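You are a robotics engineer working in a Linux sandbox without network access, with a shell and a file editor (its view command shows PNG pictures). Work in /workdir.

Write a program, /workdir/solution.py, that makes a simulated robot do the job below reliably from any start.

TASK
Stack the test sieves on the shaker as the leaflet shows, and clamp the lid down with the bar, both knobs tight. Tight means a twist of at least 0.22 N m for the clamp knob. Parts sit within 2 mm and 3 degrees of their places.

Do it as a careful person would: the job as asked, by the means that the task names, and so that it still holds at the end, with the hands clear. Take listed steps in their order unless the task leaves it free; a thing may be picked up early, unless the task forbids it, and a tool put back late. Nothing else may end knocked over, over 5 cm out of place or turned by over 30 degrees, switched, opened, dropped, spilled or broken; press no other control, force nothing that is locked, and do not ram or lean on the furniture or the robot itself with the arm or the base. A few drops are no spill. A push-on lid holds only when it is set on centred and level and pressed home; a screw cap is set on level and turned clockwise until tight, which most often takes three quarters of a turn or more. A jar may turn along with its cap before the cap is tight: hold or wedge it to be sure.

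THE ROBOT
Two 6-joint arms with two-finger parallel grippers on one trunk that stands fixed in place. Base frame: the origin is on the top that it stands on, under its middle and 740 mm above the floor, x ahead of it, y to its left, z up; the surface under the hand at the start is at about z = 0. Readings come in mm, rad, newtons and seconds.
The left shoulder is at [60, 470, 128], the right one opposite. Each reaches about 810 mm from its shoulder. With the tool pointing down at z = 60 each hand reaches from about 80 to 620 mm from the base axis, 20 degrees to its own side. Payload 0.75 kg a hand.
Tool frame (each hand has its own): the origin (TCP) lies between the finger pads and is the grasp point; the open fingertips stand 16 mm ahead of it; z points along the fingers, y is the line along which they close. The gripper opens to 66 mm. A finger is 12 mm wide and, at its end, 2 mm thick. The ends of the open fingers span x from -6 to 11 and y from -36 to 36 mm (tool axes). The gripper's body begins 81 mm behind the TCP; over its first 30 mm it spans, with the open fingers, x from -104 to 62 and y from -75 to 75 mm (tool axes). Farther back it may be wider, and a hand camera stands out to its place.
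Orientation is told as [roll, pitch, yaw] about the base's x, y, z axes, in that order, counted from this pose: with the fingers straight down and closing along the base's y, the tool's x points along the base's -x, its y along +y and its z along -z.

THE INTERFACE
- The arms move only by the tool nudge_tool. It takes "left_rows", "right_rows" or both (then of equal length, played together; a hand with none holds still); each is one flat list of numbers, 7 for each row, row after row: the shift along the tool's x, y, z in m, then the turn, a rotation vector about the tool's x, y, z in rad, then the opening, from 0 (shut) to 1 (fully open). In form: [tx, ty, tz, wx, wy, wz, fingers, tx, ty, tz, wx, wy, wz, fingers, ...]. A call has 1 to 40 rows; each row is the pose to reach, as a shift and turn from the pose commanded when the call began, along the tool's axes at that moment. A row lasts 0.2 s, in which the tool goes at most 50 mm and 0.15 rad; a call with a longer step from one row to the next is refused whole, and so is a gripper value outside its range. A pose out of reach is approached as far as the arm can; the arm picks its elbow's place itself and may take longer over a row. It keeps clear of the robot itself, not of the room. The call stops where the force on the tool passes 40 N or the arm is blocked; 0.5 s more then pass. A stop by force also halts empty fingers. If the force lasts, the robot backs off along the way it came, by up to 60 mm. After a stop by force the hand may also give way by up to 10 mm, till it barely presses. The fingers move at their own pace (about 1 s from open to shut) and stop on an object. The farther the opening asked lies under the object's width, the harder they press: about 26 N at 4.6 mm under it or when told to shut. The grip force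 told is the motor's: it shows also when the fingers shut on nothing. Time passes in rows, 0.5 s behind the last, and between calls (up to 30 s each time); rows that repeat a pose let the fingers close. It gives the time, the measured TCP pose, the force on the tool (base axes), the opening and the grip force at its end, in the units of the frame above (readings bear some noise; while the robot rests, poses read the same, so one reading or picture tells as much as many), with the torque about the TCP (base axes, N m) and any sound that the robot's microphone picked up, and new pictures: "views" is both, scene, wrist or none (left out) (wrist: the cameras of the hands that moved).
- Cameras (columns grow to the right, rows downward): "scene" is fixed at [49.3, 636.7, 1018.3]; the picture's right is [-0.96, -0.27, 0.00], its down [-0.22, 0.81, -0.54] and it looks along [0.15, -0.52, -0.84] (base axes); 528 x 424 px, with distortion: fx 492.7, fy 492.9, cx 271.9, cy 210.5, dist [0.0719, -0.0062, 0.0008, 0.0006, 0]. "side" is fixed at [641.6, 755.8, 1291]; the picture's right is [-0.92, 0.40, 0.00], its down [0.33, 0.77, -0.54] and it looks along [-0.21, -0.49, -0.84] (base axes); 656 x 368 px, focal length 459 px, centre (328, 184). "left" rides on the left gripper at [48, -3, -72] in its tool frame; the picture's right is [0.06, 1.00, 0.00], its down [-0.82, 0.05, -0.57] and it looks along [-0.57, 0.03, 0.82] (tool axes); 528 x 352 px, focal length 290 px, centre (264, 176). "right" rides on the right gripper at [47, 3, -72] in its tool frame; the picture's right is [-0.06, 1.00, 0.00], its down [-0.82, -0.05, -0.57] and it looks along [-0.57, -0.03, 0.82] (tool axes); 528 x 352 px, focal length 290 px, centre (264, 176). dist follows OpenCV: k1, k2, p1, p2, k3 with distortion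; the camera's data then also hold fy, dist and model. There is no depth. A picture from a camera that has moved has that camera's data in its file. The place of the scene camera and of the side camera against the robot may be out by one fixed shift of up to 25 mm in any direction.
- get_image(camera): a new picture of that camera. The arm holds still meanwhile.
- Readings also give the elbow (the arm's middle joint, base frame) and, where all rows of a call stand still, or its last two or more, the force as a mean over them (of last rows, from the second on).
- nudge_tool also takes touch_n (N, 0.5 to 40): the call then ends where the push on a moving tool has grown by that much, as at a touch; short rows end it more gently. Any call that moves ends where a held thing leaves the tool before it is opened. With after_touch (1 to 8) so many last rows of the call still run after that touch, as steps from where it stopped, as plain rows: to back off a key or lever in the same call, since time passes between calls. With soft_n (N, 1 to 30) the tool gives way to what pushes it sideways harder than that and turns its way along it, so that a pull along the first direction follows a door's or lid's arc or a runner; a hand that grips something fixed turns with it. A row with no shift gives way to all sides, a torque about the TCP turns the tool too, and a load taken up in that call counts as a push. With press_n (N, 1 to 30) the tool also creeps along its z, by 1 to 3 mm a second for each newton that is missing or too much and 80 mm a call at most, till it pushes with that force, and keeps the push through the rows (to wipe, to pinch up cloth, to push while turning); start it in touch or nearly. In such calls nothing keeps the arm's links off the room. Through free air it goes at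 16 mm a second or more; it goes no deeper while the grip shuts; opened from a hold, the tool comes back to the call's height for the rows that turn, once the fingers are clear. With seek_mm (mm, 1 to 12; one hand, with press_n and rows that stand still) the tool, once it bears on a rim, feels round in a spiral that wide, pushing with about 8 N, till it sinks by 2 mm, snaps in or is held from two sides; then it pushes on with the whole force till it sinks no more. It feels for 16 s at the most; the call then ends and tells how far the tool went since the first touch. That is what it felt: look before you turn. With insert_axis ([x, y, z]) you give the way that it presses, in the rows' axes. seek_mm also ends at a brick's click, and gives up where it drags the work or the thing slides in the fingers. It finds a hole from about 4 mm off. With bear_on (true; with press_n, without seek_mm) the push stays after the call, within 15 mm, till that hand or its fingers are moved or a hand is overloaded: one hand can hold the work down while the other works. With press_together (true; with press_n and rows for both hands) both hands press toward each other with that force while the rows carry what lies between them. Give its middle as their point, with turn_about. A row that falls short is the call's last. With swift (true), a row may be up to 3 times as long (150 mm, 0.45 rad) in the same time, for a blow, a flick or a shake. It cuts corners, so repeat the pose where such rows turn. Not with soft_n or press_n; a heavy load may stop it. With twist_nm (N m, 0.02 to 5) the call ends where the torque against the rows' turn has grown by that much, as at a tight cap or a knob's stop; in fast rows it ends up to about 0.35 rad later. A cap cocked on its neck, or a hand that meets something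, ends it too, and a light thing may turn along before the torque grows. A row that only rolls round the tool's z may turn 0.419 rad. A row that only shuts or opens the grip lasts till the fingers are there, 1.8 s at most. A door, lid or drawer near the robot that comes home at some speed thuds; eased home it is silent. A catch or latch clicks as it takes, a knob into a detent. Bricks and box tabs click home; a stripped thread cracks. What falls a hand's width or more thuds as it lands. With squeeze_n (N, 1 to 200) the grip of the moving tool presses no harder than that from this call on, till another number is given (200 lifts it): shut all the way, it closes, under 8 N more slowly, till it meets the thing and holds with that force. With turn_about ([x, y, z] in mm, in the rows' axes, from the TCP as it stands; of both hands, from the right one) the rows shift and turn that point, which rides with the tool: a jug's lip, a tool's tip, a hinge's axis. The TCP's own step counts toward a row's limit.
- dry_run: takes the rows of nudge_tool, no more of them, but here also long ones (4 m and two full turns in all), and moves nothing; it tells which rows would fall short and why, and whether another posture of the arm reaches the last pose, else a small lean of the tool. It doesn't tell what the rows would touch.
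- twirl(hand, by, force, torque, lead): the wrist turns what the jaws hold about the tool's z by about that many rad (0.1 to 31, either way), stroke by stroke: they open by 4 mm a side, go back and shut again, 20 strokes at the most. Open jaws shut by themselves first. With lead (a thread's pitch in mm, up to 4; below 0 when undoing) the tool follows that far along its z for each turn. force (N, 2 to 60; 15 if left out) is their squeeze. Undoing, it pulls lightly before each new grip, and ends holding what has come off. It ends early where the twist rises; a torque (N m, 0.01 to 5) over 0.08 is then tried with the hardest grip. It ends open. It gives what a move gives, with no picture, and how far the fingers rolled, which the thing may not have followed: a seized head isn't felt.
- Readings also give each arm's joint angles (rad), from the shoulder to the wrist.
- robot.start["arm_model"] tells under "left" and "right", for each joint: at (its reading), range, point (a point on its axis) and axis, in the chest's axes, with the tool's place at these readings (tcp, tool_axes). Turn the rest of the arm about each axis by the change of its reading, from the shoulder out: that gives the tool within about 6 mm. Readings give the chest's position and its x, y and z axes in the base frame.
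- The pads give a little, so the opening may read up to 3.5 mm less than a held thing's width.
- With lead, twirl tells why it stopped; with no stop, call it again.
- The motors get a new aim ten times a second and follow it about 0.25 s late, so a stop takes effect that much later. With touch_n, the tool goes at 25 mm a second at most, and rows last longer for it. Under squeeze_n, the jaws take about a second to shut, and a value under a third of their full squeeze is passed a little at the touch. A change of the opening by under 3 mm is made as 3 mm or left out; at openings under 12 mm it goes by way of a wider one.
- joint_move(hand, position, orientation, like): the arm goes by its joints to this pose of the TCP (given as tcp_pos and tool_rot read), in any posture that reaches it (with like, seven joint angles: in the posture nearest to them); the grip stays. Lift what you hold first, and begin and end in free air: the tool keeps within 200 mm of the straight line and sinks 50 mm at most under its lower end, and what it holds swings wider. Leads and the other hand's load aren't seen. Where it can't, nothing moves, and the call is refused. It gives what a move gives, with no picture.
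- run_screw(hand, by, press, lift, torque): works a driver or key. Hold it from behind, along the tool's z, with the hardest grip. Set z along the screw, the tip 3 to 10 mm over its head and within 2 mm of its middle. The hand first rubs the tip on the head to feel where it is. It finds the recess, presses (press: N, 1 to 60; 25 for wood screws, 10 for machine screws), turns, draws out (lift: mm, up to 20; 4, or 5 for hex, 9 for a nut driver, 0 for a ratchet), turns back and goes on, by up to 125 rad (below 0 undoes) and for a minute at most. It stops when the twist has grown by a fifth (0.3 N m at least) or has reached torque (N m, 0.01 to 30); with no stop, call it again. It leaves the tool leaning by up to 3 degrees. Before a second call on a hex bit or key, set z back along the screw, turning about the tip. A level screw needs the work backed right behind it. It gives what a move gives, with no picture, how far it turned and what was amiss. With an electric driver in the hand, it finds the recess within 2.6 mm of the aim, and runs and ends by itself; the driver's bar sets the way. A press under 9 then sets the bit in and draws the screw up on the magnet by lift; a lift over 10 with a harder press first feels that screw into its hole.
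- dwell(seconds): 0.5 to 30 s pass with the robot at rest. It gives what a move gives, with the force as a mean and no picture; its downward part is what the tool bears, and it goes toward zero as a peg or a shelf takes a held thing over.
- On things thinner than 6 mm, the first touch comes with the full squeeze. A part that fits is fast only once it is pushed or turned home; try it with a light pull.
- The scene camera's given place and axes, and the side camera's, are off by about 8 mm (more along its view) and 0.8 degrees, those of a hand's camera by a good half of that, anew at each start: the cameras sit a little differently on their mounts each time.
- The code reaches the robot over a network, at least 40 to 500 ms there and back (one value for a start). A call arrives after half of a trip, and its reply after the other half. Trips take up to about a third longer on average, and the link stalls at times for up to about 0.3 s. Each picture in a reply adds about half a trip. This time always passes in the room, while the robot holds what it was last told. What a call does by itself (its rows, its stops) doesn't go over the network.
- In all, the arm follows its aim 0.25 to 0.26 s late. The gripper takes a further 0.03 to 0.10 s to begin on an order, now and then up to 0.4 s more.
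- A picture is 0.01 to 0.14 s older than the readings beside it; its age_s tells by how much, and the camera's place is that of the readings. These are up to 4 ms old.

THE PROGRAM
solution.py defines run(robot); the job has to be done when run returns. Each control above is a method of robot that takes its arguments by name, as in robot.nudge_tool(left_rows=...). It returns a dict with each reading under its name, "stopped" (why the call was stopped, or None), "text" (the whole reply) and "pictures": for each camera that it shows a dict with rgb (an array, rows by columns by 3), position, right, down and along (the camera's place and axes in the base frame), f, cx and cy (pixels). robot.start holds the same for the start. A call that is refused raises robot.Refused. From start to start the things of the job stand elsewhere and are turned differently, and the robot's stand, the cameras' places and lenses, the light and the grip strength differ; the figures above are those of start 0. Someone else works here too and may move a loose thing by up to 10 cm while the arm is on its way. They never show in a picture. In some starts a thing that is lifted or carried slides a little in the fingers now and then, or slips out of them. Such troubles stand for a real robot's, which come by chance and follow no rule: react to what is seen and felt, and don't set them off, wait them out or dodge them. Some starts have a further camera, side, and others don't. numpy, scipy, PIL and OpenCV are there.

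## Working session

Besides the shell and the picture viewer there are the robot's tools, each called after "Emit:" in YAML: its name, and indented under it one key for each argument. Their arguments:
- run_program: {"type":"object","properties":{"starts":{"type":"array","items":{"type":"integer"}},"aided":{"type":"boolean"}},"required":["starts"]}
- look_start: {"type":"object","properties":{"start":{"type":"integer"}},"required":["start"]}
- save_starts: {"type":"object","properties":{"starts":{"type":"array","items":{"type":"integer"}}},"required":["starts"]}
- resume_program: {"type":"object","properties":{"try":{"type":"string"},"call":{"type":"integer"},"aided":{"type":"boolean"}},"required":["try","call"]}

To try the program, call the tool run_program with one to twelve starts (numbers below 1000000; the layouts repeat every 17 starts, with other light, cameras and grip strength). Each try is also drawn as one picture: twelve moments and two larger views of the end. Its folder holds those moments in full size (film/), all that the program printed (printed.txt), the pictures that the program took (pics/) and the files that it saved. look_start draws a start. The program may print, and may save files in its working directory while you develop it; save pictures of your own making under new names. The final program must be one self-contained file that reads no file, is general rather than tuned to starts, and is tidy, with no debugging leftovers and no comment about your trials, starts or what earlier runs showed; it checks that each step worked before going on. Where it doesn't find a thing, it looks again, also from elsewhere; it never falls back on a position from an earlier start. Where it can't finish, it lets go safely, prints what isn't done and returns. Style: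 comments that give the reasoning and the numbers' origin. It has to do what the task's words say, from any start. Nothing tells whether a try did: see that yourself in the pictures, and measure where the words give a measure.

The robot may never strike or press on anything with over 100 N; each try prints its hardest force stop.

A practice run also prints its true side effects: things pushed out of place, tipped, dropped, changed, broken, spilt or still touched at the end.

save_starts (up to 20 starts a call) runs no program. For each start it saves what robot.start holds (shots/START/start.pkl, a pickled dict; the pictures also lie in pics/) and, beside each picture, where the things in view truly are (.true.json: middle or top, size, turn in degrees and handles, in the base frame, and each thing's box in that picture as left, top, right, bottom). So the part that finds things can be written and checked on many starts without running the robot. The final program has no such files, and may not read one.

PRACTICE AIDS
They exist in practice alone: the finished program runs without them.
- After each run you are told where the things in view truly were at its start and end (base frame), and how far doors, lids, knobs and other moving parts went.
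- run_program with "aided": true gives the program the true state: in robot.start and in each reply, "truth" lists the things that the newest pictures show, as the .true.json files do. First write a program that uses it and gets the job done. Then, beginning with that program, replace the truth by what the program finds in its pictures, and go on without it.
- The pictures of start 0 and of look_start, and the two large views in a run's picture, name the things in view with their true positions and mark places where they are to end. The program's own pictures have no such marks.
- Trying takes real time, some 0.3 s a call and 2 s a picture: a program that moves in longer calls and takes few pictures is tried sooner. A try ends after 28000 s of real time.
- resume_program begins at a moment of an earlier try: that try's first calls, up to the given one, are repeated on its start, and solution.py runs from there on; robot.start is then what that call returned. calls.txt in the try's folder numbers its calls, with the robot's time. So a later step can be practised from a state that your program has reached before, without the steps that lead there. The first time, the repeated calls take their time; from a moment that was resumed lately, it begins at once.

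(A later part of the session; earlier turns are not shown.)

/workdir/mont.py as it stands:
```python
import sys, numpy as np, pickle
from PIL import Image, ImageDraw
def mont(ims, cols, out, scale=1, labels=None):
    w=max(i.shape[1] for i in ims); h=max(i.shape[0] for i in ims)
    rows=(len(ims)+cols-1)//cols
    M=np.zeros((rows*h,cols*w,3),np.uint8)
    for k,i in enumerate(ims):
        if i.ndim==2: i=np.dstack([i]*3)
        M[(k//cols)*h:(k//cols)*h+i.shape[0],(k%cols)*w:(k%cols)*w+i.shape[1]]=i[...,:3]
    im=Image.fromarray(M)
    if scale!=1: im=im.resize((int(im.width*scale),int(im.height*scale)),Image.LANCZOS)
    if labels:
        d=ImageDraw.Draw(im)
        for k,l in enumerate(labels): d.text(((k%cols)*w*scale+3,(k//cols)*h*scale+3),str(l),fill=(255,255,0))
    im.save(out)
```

```bash
cd /workdir && ls && wc -l src/*.py && cat src/h_hand.py
```

```text
build.py
dev
mont.py
pics
runs
shots
solution.py
src
start0
tmp
   106 src/a_geom.py
   259 src/b_arm.py
   225 src/c_view.py
   167 src/d_shaker.py
   162 src/e_room.py
   392 src/f_parts.py
   244 src/g_cell.py
   342 src/h_hand.py
   158 src/i_job.py
  2055 total


# ---------------------------------------------------------------- picking up and setting down

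HOVER = 65.0  # above a grasp: the camera shows the part and its neighbours
CLEAR = 12.0  # between the fingertips, or a held part, and what they are about to go down to
# How unsure a held part's pose is, as shifts and turns about the pads in tool axes: the pads
# fix y and the turn about x; the rest changes much only if the part slides.
HELD_FAST = np.array([0.6, 0.5, 1.0, 0.008, 0.015, 0.02])
HELD_SLID = np.array([5.0, 0.5, 6.0, 0.01, 0.2, 0.03])
STACK_LOW = 100.0
RELAY_WORTH = 0.65  # so an easy way with a stop on the bench beats only a direct one with under 2 mm to spare
STARTING_TURN = np.radians(np.arange(0, 31, 10))  # 0.3 rad is enough for a knob to take the thread
STACK_PITCH = Dish.height - Dish.engagement


def comfort(arm, hands, solids, part, lifts):
    """How well the arm can take each of the hand poses and rise from it by the lifts; under 0 where it can't.

    The measure is mm of room; 0.01 rad to the end of a joint's range counts as one.
    """
    q = arm.angles_for(Pose(hands.p[..., None, :] + np.outer(lifts, UP), hands.R[..., None, :, :]))
    room = arm_clearance(arm, q, solids, part.opening) - 3
    # A wrist near straight would whirl about at each small correction.
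    joints = 100 * np.minimum(arm.chain.slack(q) - 0.035, np.nan_to_num(q[..., 4]) / 3 - 0.08)
    for posture in arm.shunned:
        joints[np.abs(q - posture).max(-1) < 0.25] = -10
    return (np.minimum(np.minimum(room, joints), 10) + 0.01 * np.minimum(room, joints)).min(-1)


def hover_over(part):
    """How far over its grasp the hand waits for a look; up on the stack there is no reach to spare for that."""
    return 25.0 if part.pose.p[2] > STACK_LOW else 40.0 if part.cramped else HOVER


class Handler(Cell):
    """Moves single parts, and checks each move by eye."""

    def beside(self, arm, part, pose):
        """The solids that a hand holding the part at this pose could meet: not what the part itself lies on."""
        level = pose.p[2] + (part.engagement if pose.p[2] > Dish.height else 0) + 3
        return [solid for solid in self.solids(arm, but=[part]) if solid.top > level] + [layer(-20)]

    def prospects(self, arm, part, pose, grasps, lift):
        """For each grasp, the best comfort in which the arm can hold the part at that pose, and at what turn of it."""
        hands = pose @ yawed(part.turns[:, None]) @ grasps
        scores = comfort(arm, hands, self.beside(arm, part, pose), part, (0, lift))
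        if part in self.knobs and pose.p[2] > STACK_LOW:  # on its stud, there must be room to turn it on
            scores = np.min([np.roll(scores, steps, 0) for steps in range(len(STARTING_TURN))], 0)
        return scores.max(0), part.turns[scores.argmax(0)]

    def plan(self, part, goal):
        """The next move that brings a part toward its goal: the arm, its grasp in the part's frame, and where to.

        Where no arm reaches both places well with one grasp, the part is set down on the bench in between, once or twice.
        """
        grasps = part.grasps()
        # Any tilt but the part's best costs comfort, the more if it lowers the camera toward the part's own level.
        tilt = np.resize(TILTS, len(grasps.p))
        cost = 0.2 * np.abs(tilt - part.best_tilt) + 0.1 * np.maximum(-tilt, 0)

        def rated(first, second):
            """The worth of a move, by arm and grasp, from the comfort at its two ends; 0 if it can't be made."""
            least = np.minimum(first, second)
            return np.where(least > 0, least + 14 - cost, 0)

        taking, turns = zip(*(self.prospects(arm, part, part.pose, grasps, hover_over(part)) for arm in self.arms))
        setting = np.array([self.prospects(arm, part, goal, grasps, part.engagement + CLEAR + 10)[0] for arm in self.arms])
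        scores, target = rated(taking, setting), goal
        best = scores.max()  #DBG
        spots = self.free_spots(part) if scores.max() < 24 * RELAY_WORTH else []
        if spots:
            between = np.array([[self.prospects(arm, part, spot, grasps, HOVER)[0] for arm in self.arms] for spot in spots])
            onward = rated(between, setting).max((1, 2))
            onward = np.maximum(onward, RELAY_WORTH * np.minimum(rated(between[:, None], between).max((2, 3)), onward).max(1))
            first = rated(taking, between)
            worth = RELAY_WORTH * np.minimum(first.max((1, 2)), onward)
            if worth.max() > scores.max():
                chosen = (worth + 0.01 * first.max((1, 2))).argmax()
                scores, target = first[chosen], spots[chosen]
        if scores.max() <= 0:
            part.cramped = not part.cramped
            if part.cramped:
                return self.plan(part, goal)
            part.lose(part.pose)  # a fresh look may place it better
            raise Setback("neither arm can bring the %s to its place" % part.name)
        side, index = np.unravel_index(scores.argmax(), scores.shape)
        say('PLAN', part.name, best, scores.max(), self.arms[side].name, 'tilt', tilt[index], 'to', target.p)  #DBG
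        return self.arms[side], yawed(turns[side][index]) @ grasps[index], target

    def free_spots(self, part):
        """Poses on bare bench with room round them: those nearest to both arms, and some close before each arm."""
        spots = flat_grid((0, 0), 400, 25, 0).reshape(-1, 3)
        yaws = np.radians(np.arange(0, 180, 30)) if part is self.bar else np.zeros(1)
        poses = Pose(np.repeat(spots, len(yaws), 0), turn(2, np.tile(yaws, len(spots))))
        under = poses(part.footprint())
        bare = self.map.bare[map_index(under[..., 0]), map_index(under[..., 1])].min(1) > 0.5
        poses = poses[bare & (gaps(under + 5 * UP, self.solids(self.arms[0], but=[part])).min(1) > 25)]
        shared = np.argsort(np.max([np.linalg.norm(poses.p - arm.shoulder, axis=1) for arm in self.arms], 0))
        own = [np.argsort(np.linalg.norm(poses.p - arm.pose_at(HOME).p * [1, 0.7, 0], axis=1)) for arm in self.arms]
        return [poses[index] for index in {*shared[:60 * len(yaws)], *np.ravel([each[:8 * len(yaws)] for each in own])}]

    def pick(self, arm, part, grasp):
        """Take hold of a part and lift it, unless it no longer lies where it did."""
        self.take_turn(arm)
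        arm.grip(part.opening)
        hover = hover_over(part)
        self.travel(arm, arm.angles_for((part.pose @ grasp).shifted(hover * UP)))
        over_top = part.height - (grasp.p[2] - 16) + CLEAR
        for lift, shift in ((min(over_top, hover), 20), (0, 8)):
            before = part.pose
            if part not in self.notice(arm.look(), part):
                part.lose(before)
            say('  pick', part.name, part.pose and tw(part.pose.minus(before)), part.pose and part.pose.p)  #DBG
            if not part.pose or np.linalg.norm((part.pose.p - before.p)[:2]) > shift:
                raise Setback("the %s is not where it was" % part.name)
            if comfort(arm, part.pose @ grasp, self.beside(arm, part, part.pose), part, [0]) < -3:
                raise Setback("there is no room to take the %s that way" % part.name)
            hand = part.pose @ grasp.shifted(lift * UP)
            arm.settle(hand, within=1.0, tries=3)
            say('   at', tw(arm.pose.minus(hand)))  #DBG
        lying, hand = part.pose, arm.pose
        arm.grip(0)
        say('   width', arm.width, arm.reply[arm.name + '_grasp_force'])  #DBG
        if not arm.grips(part):
            arm.grip(part.opening)
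            arm.slide(hand.shifted(hover * UP))
            part.lose(lying, askew=True)
            raise Setback("the fingers missed the %s" % part.name)
        if part is not self.bar and not part.askew:  # the bar may leave its rest behind
            self.map.bare[gaps(self.map.grid, part.solids()) < 15] = 1
        arm.held, arm.hold, part.pose, part.cramped = part, part.pinched(hand.inverse() @ lying), None, False
        arm.slide(arm.pose.shifted(min(45, hover) * UP))
        if arm.pose.p[2] < hand.p[2] + 10:
            self.release(arm)
            raise Setback("the %s doesn't come up" % part.name)
        self.check_hold(arm)

    def check_hold(self, arm):
        """Measure how the held part sits in the fingers."""
        part, view = arm.held, arm.look()
        guess = arm.pose @ arm.hold
        lever = np.eye(6)
        lever[:3, 3:] = np.cross(guess.p - arm.pose(PAD_MIDDLE[None])[0], np.eye(3))
        lever = lever @ np.kron(np.eye(2), arm.pose.R)
        fit = part.fit(view, guess, lever @ np.diag(HELD_FAST ** 2) @ lever.T, 2.5)
        # It may have slid along the pads or swung between them: try that from several starts.
        starts = [guess.moved(lever @ [x, 0, z, 0, swing, 0])
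                  for x, z, swing in zip(*combinations((-4, 0, 4), (0, 6), (-0.15, 0, 0.15)))]
        slid = part.fit(view, guess, lever @ np.diag(HELD_SLID ** 2) @ lever.T, 5, starts)
        scores = fit.score, slid.score  #DBG
        if slid.score > 1.2 * fit.score + 2:
            fit = slid
        say('  hold', 'SLID' * (fit is slid), np.round(scores), 'w', arm.width, tw(np.linalg.solve(lever, fit.pose.minus(guess))), 'share', fit.share)  #DBG
        note('fit', part=part.name, pose=(fit.pose.p, fit.pose.R), cam=(view.camera.p, view.camera.R), arm=arm.name, guess=(guess.p, guess.R), kind='hold')  #DBG
        if fit.share < 0.45:
            raise Setback("it isn't clear how the %s sits in the fingers" % part.name)
        arm.hold = arm.pose.inverse() @ fit.pose

    def best_turn(self, arm, goal):
        """The goal of the held part, turned as suits the arm best, and the comfort of that."""
        [score], [angle] = self.prospects(arm, arm.held, goal, arm.hold.inverse(), arm.held.engagement + CLEAR + 10)
        return goal @ yawed(angle), score

    def bring(self, arm, goal):
        """Carry the held part to just over a goal.  Returns the goal as turned for the arm."""
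        place, score = self.best_turn(arm, goal)
        say('  bring', score, arm.angles_for(place @ arm.hold.inverse()))  #DBG
        if score < -2:
            raise Setback("the %s can't be set down as it is held" % arm.held.name)
        self.travel(arm, arm.angles_for(place.shifted((arm.held.engagement + CLEAR) * UP) @ arm.hold.inverse()))
        return place

    def line_up(self, arm, place):
        """Hold the part just clear of what it is to be set on.  Returns the hand's pose for when it is in its place."""
        hand = place @ arm.hold.inverse()
        arm.settle(hand.shifted((arm.held.engagement + 5) * UP), within=0.5)
        miss = arm.pose.minus(hand)
        say('    over', tw(miss))  #DBG
        if max(np.hypot(*miss[:2]), np.degrees(np.linalg.norm(miss[3:]))) > 3.5:  # mm or degrees
            arm.shunned.append(arm.q)
            raise Setback("the %s can't be lined up as it is held" % arm.held.name)
        return hand

    def let_down(self, arm, hand):
        """Lower the hand to this pose.  Returns by how many mm it stays too high."""
        # Aimed a little too deep, the soft joints let a taper draw the hand to the middle.
        arm.slide(hand.shifted(-1.5 * UP), pace=3, learn=False)
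        say('    down', tw(arm.pose.minus(hand)))  #DBG
        return arm.pose.p[2] - hand.p[2]

    def nest(self, arm, place):
        """Lower the held dish or lid into the one below, trying a little aside if it lands on the rim.

        Its skirt goes in from some 2 mm off, which the joints' friction may use up on the way down.
        It is lifted between tries, for rubbing would drag the stack off centre.
        """
        asides = flat_grid((0, 0), 2.5, 0.5, 0).reshape(-1, 3)
        odds = bell(asides, 1.2)
        for attempt in range(6):
            self.check_hold(arm)
            aside = asides[odds.argmax()]
            hand = self.line_up(arm, place.shifted(aside))
            high = self.let_down(arm, hand)
            if high > 2.5:  # it may only be the shoulder that sticks
                self.let_down(arm, hand.shifted(-2 * UP))
            # On the rim it may swing in the fingers and let the hand come down all the same.
            self.check_hold(arm)
            skirt = (arm.pose @ arm.hold)(circle(Dish.floor_radius, 0, 12)[0]) - place.p
            say('    skirt', skirt.mean(0), skirt[:, 2].max())  #DBG
            if skirt[:, 2].max() < 0.7 * Dish.engagement or (attempt > 2 and high < 2):
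                return self.centre(arm, hand, place)
            odds *= (1 - 0.8 * bell(asides - aside, 1.2)) * (1 - 0.8 * bell(asides - skirt.mean(0), 2))
            arm.slide(arm.pose.shifted(CLEAR * UP), pace=4)
        raise Setback("the %s doesn't go in" % arm.held.name)

    def centre(self, arm, hand, place):
        """Draw the seated part to the middle; each joint of the stack has 0.7 mm of play, and that adds up."""
        for _ in range(3):
            off = (arm.pose @ arm.hold).p - place.p
            say('    off', off)  #DBG
            if np.hypot(*off[:2]) < 0.9 and off[2] < 3:
                break
            hand = hand.shifted(-0.8 * off * [1, 1, 0])
            self.let_down(arm, hand)

    def lay_on_posts(self, arm, place):
        """Rub the held bar over the studs' tips until its holes drop over them, and let it down.

        The holes have 1 mm of play, but the camera shows only one end, which leaves some 3 mm of doubt lengthwise.
        """
        for across in (0, 1.3, -1.3, 0):
            self.check_hold(arm)
            hand = self.line_up(arm, place.shifted([across, 0, 0]))
            for along in (0, 1.5, 3, 4.5, 2, 0, -1.5, -3, -4.5, -6):
                if self.let_down(arm, hand.shifted([0, along, Bar.engagement - 5])) < 2.5:
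                    if self.let_down(arm, Pose([*arm.pose.p[:2], hand.p[2]], hand.R)) < 5:
                        return
                    break
            arm.slide(Pose([*arm.pose.p[:2], hand.p[2] + Bar.engagement + CLEAR], hand.R), pace=4)
        raise Setback("the bar doesn't go over the studs")

    def start_on_stud(self, arm, place):
        """Stand the held knob on a stud's tip and turn it a little, feeling about until a pull shows that it has taken.

        The thread takes within some 2 mm of the middle.  Then the soft arm gives way and the hand stays down.
        """
        for aside in np.vstack([np.zeros((2, 3)), circle(2, 0, 6)[0], circle(3.8, 0, 9)[0]]):
            self.check_hold(arm)
            self.let_down(arm, self.line_up(arm, place.shifted(aside)).shifted(-1.5 * UP))
            hands = place.shifted(aside - 3 * UP) @ yawed(-STARTING_TURN) @ arm.hold.inverse()
            if arm.follow(arm.angles_for(hands), learn=False) == "out of reach":
                break
            down = arm.pose
            arm.slide(down.shifted(7 * UP), pace=3, learn=False)
            say('   pulled', aside, (down @ arm.hold).p - place.p, 'rise', arm.pose.p[2] - down.p[2])  #DBG
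            if arm.pose.p[2] < down.p[2] + 3:
                arm.slide(down, pace=3, learn=False)
                arm.held.turned = 0.0
                return
        raise Setback("the knob doesn't take the thread")

    def release(self, arm):
        """Open the fingers and raise them clear."""
        part, part.pose = arm.held, arm.pose @ arm.hold
        arm.grip(part.opening)
        arm.held = None
        # A stretched arm goes up only so far that its elbow stays bent.
        above = arm.pose.shifted(np.outer((42, 32, 24), UP))
        arm.slide(above[np.minimum(arm.chain.slack(arm.angles_for(above)), 0.07).argmax()], pace=6)

    def inspect(self, arm, part, place):
        """Look at a part that was just let go.  True if it sits in its place; else it is noted where it is."""
        view = arm.look()
        fit = part.fit_askew(view, place, 0.08)
        seated = part.fit(view, place, [1, 1, 0.7, 0.01, 0.01, part.spread[5]], 2.5)
        say('  inspect', part.name, tw(fit.pose.minus(place)), 'share', fit.share, 'scores', fit.score, seated.score)  #DBG
        if seated.score > 0.9 * fit.score:
            fit = seated
        note('fit', part=part.name, pose=(fit.pose.p, fit.pose.R), cam=(view.camera.p, view.camera.R), arm=arm.name, guess=(place.p, place.R), kind='inspect')  #DBG
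        off = fit.pose.p - place.p
        good = fit.share > 0.45 and np.hypot(*off[:2]) < 3 and abs(off[2]) < part.seated_within and fit.pose.lean() < 3
        part.pose, part.askew = (place if good else fit.pose), not good
        if fit.share <= 0.45:
            part.lose(place)
        return good

    def put_aside(self, arm):
        """Set the held part down on the nearest bare bench, gently even if it hangs otherwise than thought."""
        part = arm.held
        spot = max(self.free_spots(part), default=None,
                   key=lambda spot: min(self.best_turn(arm, spot)[1], 5) - np.linalg.norm(spot.p - arm.pose.p) / 200)
        if spot is None:
            raise Failure("there is no room to put the %s down" % part.name)
        place = self.bring(arm, spot)
        self.let_down(arm, self.line_up(arm, place).shifted(3 * UP))
        self.release(arm)
        self.inspect(arm, part, place)

    def let_go(self, arm):
        """Put the held part aside or, failing that, lower it where it is until something bears it."""
        try:
            self.put_aside(arm)
        except Failure as failure:
            print(failure)
        while arm.held:
            if self.let_down(arm, arm.pose.shifted(-8 * UP)) > 4:
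                self.release(arm)

    def mount(self, part, goal):
        """Bring a part to its goal, wherever it gets to on the way."""
        for arm in self.arms:
            arm.shunned = []
        for _ in range(10):
            try:
                for arm in self.arms:
                    if arm.held:
                        self.put_aside(arm)
                if not part.pose:
                    self.search(part)
                arm, grasp, target = self.plan(part, goal)
                self.pick(arm, part, grasp)
                place = self.bring(arm, target)
                if target is not goal:
                    self.check_hold(arm)
                    self.let_down(arm, self.line_up(arm, place))
                    self.release(arm)
                    self.inspect(arm, part, place)
                elif part in self.knobs:
                    self.start_on_stud(arm, place)
                    self.release(arm)
                    part.pose, part.placed, part.askew = place, True, False
                else:
                    (self.lay_on_posts if part is self.bar else self.nest)(arm, place)
                    self.release(arm)
                    part.placed = self.inspect(arm, part, place)
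                if part.placed:
                    return
            except Setback as setback:
                print("%s; trying again" % setback)
                say('SETBACK', setback)  #DBG
        raise Failure("the %s could not be put in its place" % part.name)
```

```bash
cd /workdir && cat src/i_job.py && cat dev/harness.py && cat dev/lib.py
```

```text
# ---------------------------------------------------------------- the job

BAR_TOP = POST_SHOULDER + Bar.height
THREAD = 2 * np.pi * (STUD_TOP - BAR_TOP) / 1.25  # rad from the stud's tip down to the bar, at M8's pitch
STROKE_STEP = 0.125  # rad a row
RUNNING_GRIP, RUNNING_TWIST = 10.0, 0.12  # N and N m: so light a grip slips before it can harm the thread
# N m.  The task asks for 0.22; the reading holds up to 0.08 of the wrist's own friction and 0.03 of noise.
# Round the flutes the pads begin to slip at 0.3 to 0.6, so the aim isn't always met.
TWIST_AIM, TWIST_LEAST = 0.42, 0.33


class Job(Handler):
    def stroke(self, knob):
        """The arm, and its joint angles along the longest clockwise turn that it can give a knob on its post.

        At the end of its reach the hand has to lean, and swings round the post as on a crank.
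        """
        turns = np.arange(2 * np.pi, -2 * np.pi, -STROKE_STEP)
        choices = []
        for arm in self.arms:
            for tilt, grasp in zip(TILTS, knob.grasps()):
                hands = knob.pose.shifted(2 * UP) @ yawed(turns) @ grasp  # the fingertips pass 9 mm over the bar
                q = arm.angles_for(hands)
                able = comfort(arm, hands, self.beside(arm, knob, knob.pose), knob, (0, 25)) > 0
                able &= np.abs(np.nan_to_num(q[:, 5])) < 2.7
                runs = np.split(np.arange(len(turns)), np.flatnonzero(~able | np.roll(~able, 1)))
                longest = max(runs, key=len)
                choices.append((len(longest) / (1 + abs(tilt) / 15), arm, q[longest]))
        _, arm, path = max(choices, key=lambda choice: choice[0])
        say('STROKE', arm.name, len(path), 'tilt', arm.pose_at(path[0]).lean(), path[0], path[-1])  #DBG
        if len(path) < 5:
            raise Failure("neither arm can turn the knob")
        return arm, path

    def regrip(self, arm, knob, path, squeeze):
        """Open, go back to the stroke's beginning, and take hold of the knob again."""
        arm.grip(knob.opening)
        back = path[:np.abs(path - arm.q).sum(1).argmin()][::-1]
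        if len(back):
            arm.follow(back)
        arm.settle(arm.pose_at(path[0]), within=0.8, tries=3)
        if np.hypot(*arm.pose.minus(arm.pose_at(path[0]))[:2]) > 4:
            raise Setback("a finger is caught on the bar")
        arm.grip(0, squeeze_n=squeeze)
        if not arm.grips(knob):
            knob.lose(knob.pose, askew=True)
            raise Setback("the knob has left its stud")

    def tighten(self, arm, path):
        """Turn the held knob in short steps until the wrist bears the twist aimed at.  Returns the most it bore."""
        steps = np.vstack([np.linspace(a, b, 3, endpoint=False) for a, b in zip(path, path[1:])])
        twists, held, first = [0.0], 0.0, arm.pose.minus(arm.pose_at(steps[0]))[:2]
        for q in steps[1:40]:
            stopped = arm.follow([q], rest=1, learn=False)
            # Once a pad slips, the hand rolls off round the knob, and no more twist is to be had.
            if stopped or np.linalg.norm(arm.pose.minus(arm.pose_at(q))[:2] - first) > 5:
                break
            torque = self.robot.dwell(seconds=0.5)[arm.name + "_ft_torque"]
            # Only the part about the hand's own axis comes from a joint with little friction.
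            twists.append(-np.dot(torque, arm.told_pose(arm.reply).R[:, 2]))
            held = max(held, np.mean(twists[-2:]))
            if held > TWIST_AIM or (len(twists) > 12 and held < RUNNING_TWIST):
                break
        say('   twists', np.round(twists, 2))  #DBG
        return held

    def screw_down(self, knob):
        """Run a knob down its stud and tighten it.  True if the wrist felt it to be tight."""
        # The pads are long enough to stay at the height where the knob will end.
        knob.pose = Pose([*knob.pose.p[:2], BAR_TOP])
        arm, path = self.stroke(knob)
        self.take_turn(arm)
        arm.grip(knob.opening)
        middle = arm.pose_at(path[len(path) // 2])
        self.travel(arm, arm.angles_for(middle.shifted(25 * UP)))
        arm.settle(middle.shifted(24 * UP), within=1.5, tries=2)
        arm.slide(middle, pace=5)
        try:
            # What is left of the thread, and half of it again for what slips.
            for _ in range(1 + int((max(THREAD - knob.turned, 0) + THREAD / 2) / (STROKE_STEP * len(path)))):
                self.regrip(arm, knob, path, RUNNING_GRIP)
                stopped = arm.follow(path[1:], learn=False, twist_nm=RUNNING_TWIST)
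                knob.turned += STROKE_STEP * np.abs(path - arm.q).sum(1).argmin()
                say('   stroke', knob.turned, stopped and stopped[:20], arm.width, (arm.pose.p - middle.p), arm.reply[arm.name + '_ft_torque'][2])  #DBG
                if stopped or knob.turned > THREAD + 8:
                    self.regrip(arm, knob, path, 200)
                    if self.tighten(arm, path) > TWIST_LEAST:
                        break
            else:
                return False
        finally:
            arm.grip(knob.opening, squeeze_n=200)
            arm.slide(arm.pose.shifted(25 * UP), pace=6)
        # A knob that stops early is cocked, or the bar under it is.
        if knob.turned < 0.8 * THREAD and not self.inspect(arm, knob, knob.pose):
            raise Failure("a knob is stuck above its place")
        return True

    def clamp(self, post):
        """Bring a knob to a post, unless one is on it, and screw it down.  True if it is tight."""
        # The knob that is on this post already, or else the loose one that lies most to its side.
        knob = max(self.knobs, key=lambda knob: post * knob.pose.p[1] * (1e3 if knob.placed else 1) if knob.pose else 0)
        for _ in range(4):
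            try:
                if not knob.placed:
                    self.mount(knob, Pose([0, post, STUD_TOP]))
                    checkpoint(self, 'knob on')  #DBG
                return self.screw_down(knob)
            except Setback as setback:
                print("%s; trying again" % setback)
                say('SETBACK', setback)  #DBG
        raise Failure("a knob could not be screwed down")

    def retighten(self):
        """Go over both knobs again, for pulling down one end of the bar may ease the other."""
        if not all([self.clamp(post) or self.clamp(post) for post in (POST_Y, -POST_Y)]):
            raise Failure("the fingers slip on a knob before its twist is sure")

    def steps(self):
        """The job as the leaflet gives it: what to do, and how."""
        yield "find the parts", self.survey
        for index, part in enumerate(self.dishes + [self.lid]):
            yield "set the %s on" % part.name, partial(self.mount, part, Pose([0, 0, PLATE_Z + index * STACK_PITCH]))
        yield "lay the bar over the lid", partial(self.mount, self.bar, Pose([0, 0, POST_SHOULDER]))
        yield "screw the left knob down", partial(self.clamp, POST_Y)
        yield "screw the right knob down", partial(self.clamp, -POST_Y)
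        yield "make sure that both knobs are tight", self.retighten

    def withdraw(self):
        """Put down what is still held, and take both hands away."""
        # Twice over, for an arm that was held up often gets away at the next try.
        for arm in 2 * sorted(self.arms, key=lambda arm: -np.abs(arm.q - HOME)[:5].max()):
            try:
                if arm.held:
                    self.let_go(arm)
                self.park(arm)
            except Failure as failure:
                print(failure)


def run(robot):
    job = Job(robot)
    JOB.append(job)  #DBG
    to_do = list(job.steps())
    try:
        while to_do:
            to_do[0][1]()
            checkpoint(job, to_do[0][0].replace('find the parts', 'survey'))  #DBG
            to_do.pop(0)
    except Exception as failure:  # whatever the cause, the hands still have to let go and come away
        checkpoint(job, 'failure'); say(traceback.format_exc())  #DBG
        print("Stopped: %s.  Not done: %s." % (failure, "; ".join(what for what, _ in to_do)))
    else:
        print("The sieves are stacked and the lid is clamped.")
    finally:
        job.withdraw()

# ---- development harness
import pickle, time, traceback
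np.set_printoptions(precision=2, suppress=True, linewidth=220)
NOTES = []; JOB = []
SPY = None
def say(*a):
    a = [round(float(x), 2) if isinstance(x, (float, np.floating)) else x for x in a]
    print('[%d]' % (len(SPY.log) - 1 if SPY else 0), *a, file=open('say.txt', 'a'))
def note(tag, **k):
    NOTES.append((tag, len(SPY.log) - 1 if SPY else 0, k))
def tw(t): return np.r_[t[:3], np.degrees(t[3:])]
class Spy:
    def __init__(s, robot):
        global SPY
        s.robot = robot; s.start = robot.start; s.Refused = robot.Refused; s.log = [('start', {}, robot.start)]; SPY = s
    def __getattr__(s, name):
        def call(**k):
            o = getattr(s.robot, name)(**k)
            s.log.append((name, k, o))
            odd = [(a, b) for a, b in o.items() if 'reach' in a or 'sound' in a]
            if o.get('stopped') or odd: say('   !!', name, o.get('stopped'), odd)
            return o
        return call
    def save(s):
        L = []
        for n, k, o in s.log:
            o = dict(o)
            if o.get('pictures'):
                o['pictures'] = {c: dict(p, rgb=cv2.imencode('.png', np.asarray(p['rgb']))[1]) for c, p in o['pictures'].items()}
            L.append((n, k, o))
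        pickle.dump((L, NOTES), open('log.pkl', 'wb'))
_run = run
def run(robot):
    spy = Spy(robot); t = time.process_time()
    try:
        _run(spy)
    except Exception:
        say(traceback.format_exc()); print(traceback.format_exc().splitlines()[-1])
        if JOB: checkpoint(JOB[0], 'failure')
    finally:
        say('cpu', time.process_time() - t, 'time', spy.log[-1][2].get('time_s')); spy.save()
import zlib, io, os
class _P(pickle.Pickler):
    def persistent_id(s, o):
        if isinstance(o, Spy): return 'robot'
        if o is UNKNOWN_BENCH: return 'UNKNOWN_BENCH'
        if isinstance(o, type) and globals().get(o.__name__) is o and o.__module__ == Pose.__module__: return o.__name__
        if isinstance(o, (Tones, Overhead)) or isinstance(o, np.ndarray) and o.shape == (352, 528, 3): return 'none'
class _U(pickle.Unpickler):
    def persistent_load(s, p): return SPY if p == 'robot' else None if p == 'none' else globals()[p]
def checkpoint(job, tag=''):
    b = io.BytesIO(); _P(b).dump(job); n = len(SPY.log) - 1
    open('ckpt_%d.z' % n, 'wb').write(zlib.compress(b.getvalue(), 1)); say('checkpoint', tag, n)
def restore(path):
    return _U(io.BytesIO(zlib.decompress(open(path, 'rb').read()))).load()
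import sys,glob,pickle,time,json,os; sys.path.insert(0,'/workdir')
from mont import mont
for _f in sorted(glob.glob('/workdir/src/*.py')): exec(compile(open(_f).read(),_f,'exec'))
np.set_printoptions(precision=2,suppress=True,linewidth=220)
def say(*a): pass
def note(*a,**k): pass
def tw(t): return np.r_[t[:3], np.degrees(t[3:])]
def load(run):
    f=sorted(glob.glob(f'/workdir/runs/{run}*/log.pkl'))[0] if not os.path.exists(f'/workdir/runs/{run}/log.pkl') else f'/workdir/runs/{run}/log.pkl'
    L,N=pickle.load(open(f,'rb'))
    for n,k,o in L:
        for c,p in (o.get('pictures') or {}).items(): p['rgb']=cv2.imdecode(p['rgb'],cv2.IMREAD_UNCHANGED)
    return L,N
class Rb:
    def __init__(s,start): s.start=start
NAMES=['pan','purple','yellow','blue','red','green','orange','lid','bar','knob','knob']
def dataset(run):
    """cell with final calibrations, all views, truth in shaker frame (approx)"""
    L,N=load(run); c=Cell(Rb(L[0][2])); views=[]; truth={}
    for a in c.arms:
        a.calibration=[k['c'] for t,i,k in N if t=='cal' and k['name']==a.name][-1]; a.sightings=[0]*5
    for i,(n,k,o) in enumerate(L):
        if 'left_tcp_pos' in o:
            for a in c.arms: a.read(o)
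        for a in c.arms:
            if i and a.name in o.get('pictures',{}):
                v=View(a,o['pictures'][a.name]); v.rgb=o['pictures'][a.name]['rgb']; v.i=i; v.survey=any(t=='survey' and j==i for t,j,_ in N); views.append(v)
        T=o.get('truth') or []
        if len(T)>=len(truth.get('all',[])): truth['all']=T
        for t in T:
            if t['name'] in('leaflet','bar rest'): truth[t['name']]=t
    mid=-(c.arms[0].base().inverse().p+c.arms[1].base().inverse().p)/2
    truth['shift']=mid*[1,1,0]
    return c,views,truth
RUNS=sorted([os.path.basename(p) for p in glob.glob('/workdir/runs/01[12]_*')],key=lambda s:int(s.split('start')[1]))
VERBOSE=False
import zlib, io
class _U(pickle.Unpickler):
    def persistent_load(s, p): return None if p in ('robot','none') else globals()[p]
def restore(path): return _U(io.BytesIO(zlib.decompress(open(path,'rb').read()))).load()
def part_named(n):
    return Pan(n) if n=='pan' else Lid(n) if n=='lid' else Bar(n) if n=='bar' else Knob(n) if n=='knob' else Sieve(n.split()[0],*SIEVE_PAINTS[n.split()[0]])
def overlay(L,i,k,S=1.25,draw=True):
    pic=L[i][2]['pictures'][k['arm']]; im=cv2.resize(pic['rgb'],None,fx=S,fy=S,interpolation=cv2.INTER_CUBIC)
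    if draw and k.get('pose'):
        P=Pose(*k['pose']); C=Pose(*k['cam']); e=part_named(k['part']).edges(P.inverse()(C.p[None])[0],np.linalg.norm(P.p-C.p)<174)
        l=(P(e.points)-C.p)@C.R; uv=(l[:,:2]/l[:,2:]*pic['f']+[pic['cx'],pic['cy']])*S-0.5
        for u,d in zip(uv,l[:,2]):
            if d>5 and np.abs(u).max()<3000: cv2.circle(im,(int(u[0]*16),int(u[1]*16)),16,(255,0,0),-1,cv2.LINE_AA,4)
    cv2.putText(im,str(i),(5,20),0,0.7,(255,255,0),2)
    return im
def grid_save(ims,cols=2,path='tmp/a.png'):
    from PIL import Image
    ims=list(ims)
    while len(ims)%cols: ims.append(ims[0]*0)
    Image.fromarray(np.vstack([np.hstack(ims[i:i+cols]) for i in range(0,len(ims),cols)])).save(path)
def replay(run):
    """cell from the run's first checkpoint, and a function giving the View of call i"""
    L,N=load(run); d=sorted(glob.glob(f'/workdir/runs/{run}*'))[0]
    c=restore(sorted(glob.glob(d+'/ckpt_*.z'),key=lambda s:int(s.split('_')[-1][:-2]))[0])
    def view(i):
        name=list(L[i][2]['pictures'])[0]; a=c.arms[name=='right']; j=i
        while 'left_tcp_pos' not in L[j][2]: j-=1
        a.read(L[j][2]); v=View(a,L[i][2]['pictures'][name]); v.rgb=L[i][2]['pictures'][name]['rgb']; v.truth=L[i][2].get('truth'); v.i=i; return v
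    return c,L,N,view
def draw(v,pts,box=None,S=2,gamma=0.75):
    x0,y0,w,h=box or (0,0,528,352)
    im=cv2.resize(np.uint8(255*(v.rgb[y0:y0+h,x0:x0+w]/255.)**gamma),None,fx=S,fy=S,interpolation=cv2.INTER_CUBIC)
    for u in v.pixels(pts):
        if abs(u).max()<2000: cv2.circle(im,tuple(int(x) for x in ((u-[x0,y0]+.5)*S-.5)*16),14,(255,0,0),-1,16,4)
    cv2.putText(im,str(v.i),(5,20),0,0.7,(255,255,0),2)
    return im
Arm.shunned=[]
class CloseView(View):
    def __init__(s,r):
        s.rgb=cv2.imdecode(r['png'],cv2.IMREAD_UNCHANGED); s.image=cv2.GaussianBlur(s.rgb.astype('f'),(0,0),0.7); s.f=r['f']; s.centre=r['centre']
        s.free=np.unpackbits(r['free']).reshape(352,528); s.overheads={}; s.i=r['i']; s.cam=Pose(*r['cam']); s.arm=type('A',(),dict(bench_colour=r['bench']))
    camera=property(lambda s:s.cam)
def closeups(kind=None,part=None):
    for f in sorted(glob.glob('/workdir/tmp/close/*.pkl')):
        for r in pickle.load(open(f,'rb')):
            if (not kind or r['kind']==kind) and (not part or any(p in r['part'] for p in part.split())): yield r
def matches(v,part,pose,reach=2):
    camera=v.camera; edges=part.edges(pose.inverse()(camera.p[None])[0],np.linalg.norm(pose.p-camera.p)<174); points=pose(edges.points); uv=v.pixels(points)
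    normals=unit(v.pixels(points+0.1*edges.along@pose.R.T)-uv)[:,::-1]*[1,-1]; outward=v.pixels(points+0.1*edges.out@pose.R.T)-uv
    normals*=np.where((normals*outward).sum(1)<0,-1,1)[:,None]; seen=v.sees(uv)
    off,st=v.edges_near(uv[seen],normals[seen],edges.cues[seen],reach,part.likeness(v))
    return uv[seen],off,st,edges.points[seen]
def show_fit(v,part,pose,S=1.3,gamma=0.7,text=''):
    im=cv2.resize(np.uint8(255*(v.rgb/255.)**gamma),None,fx=S,fy=S,interpolation=cv2.INTER_CUBIC)
    for u,o,s,_ in zip(*matches(v,part,pose)):
        cv2.circle(im,tuple(int(x) for x in ((u+.5)*S-.5)*16),22,(255,255,0) if abs(o)<1 and s>4.3 else (255,0,255) if s>4.3 else (255,0,0),-1,16,4)
    cv2.putText(im,str(v.i)+text,(5,int(345*S)),0,0.6,(255,255,0),2); return im
def hold_fit(r,v=None):
    v=v or CloseView(r); part=part_named(r['part']); hand=Pose(*r['hand']); guess=Pose(*r['guess'])
    A=type('A',(),dict(held=part,pose=hand,hold=hand.inverse()@guess,look=lambda s:v,width=r['width'],name=r['arm']))()
    got=[]; globals()['note']=lambda *a,**k: got.append(k); log=[]; globals()['say']=lambda *a: log.append(a)
    try: Handler.check_hold(None,A)
    except Setback: pass
    return v,part,Pose(*got[0]['pose']),log[-1]
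def far(st,i): return CloseView(next(r for r in pickle.load(open(f'/workdir/tmp/far/{st}.pkl','rb')) if r['i']==i))
def crop(v,p,pts=np.zeros((0,3)),w=100,S=2.6,gamma=0.8,text=''):
    u=v.pixels(p); x0,y0=int(np.clip(u[0]-w/2,0,528-w)),int(np.clip(u[1]-w/2,0,352-w)); im=draw(v,pts,(x0,y0,w,w),S,gamma)
    cv2.putText(im,text,(5,int(w*S)-6),0,0.5,(255,255,0),1); return im
Part.cramped=False
```

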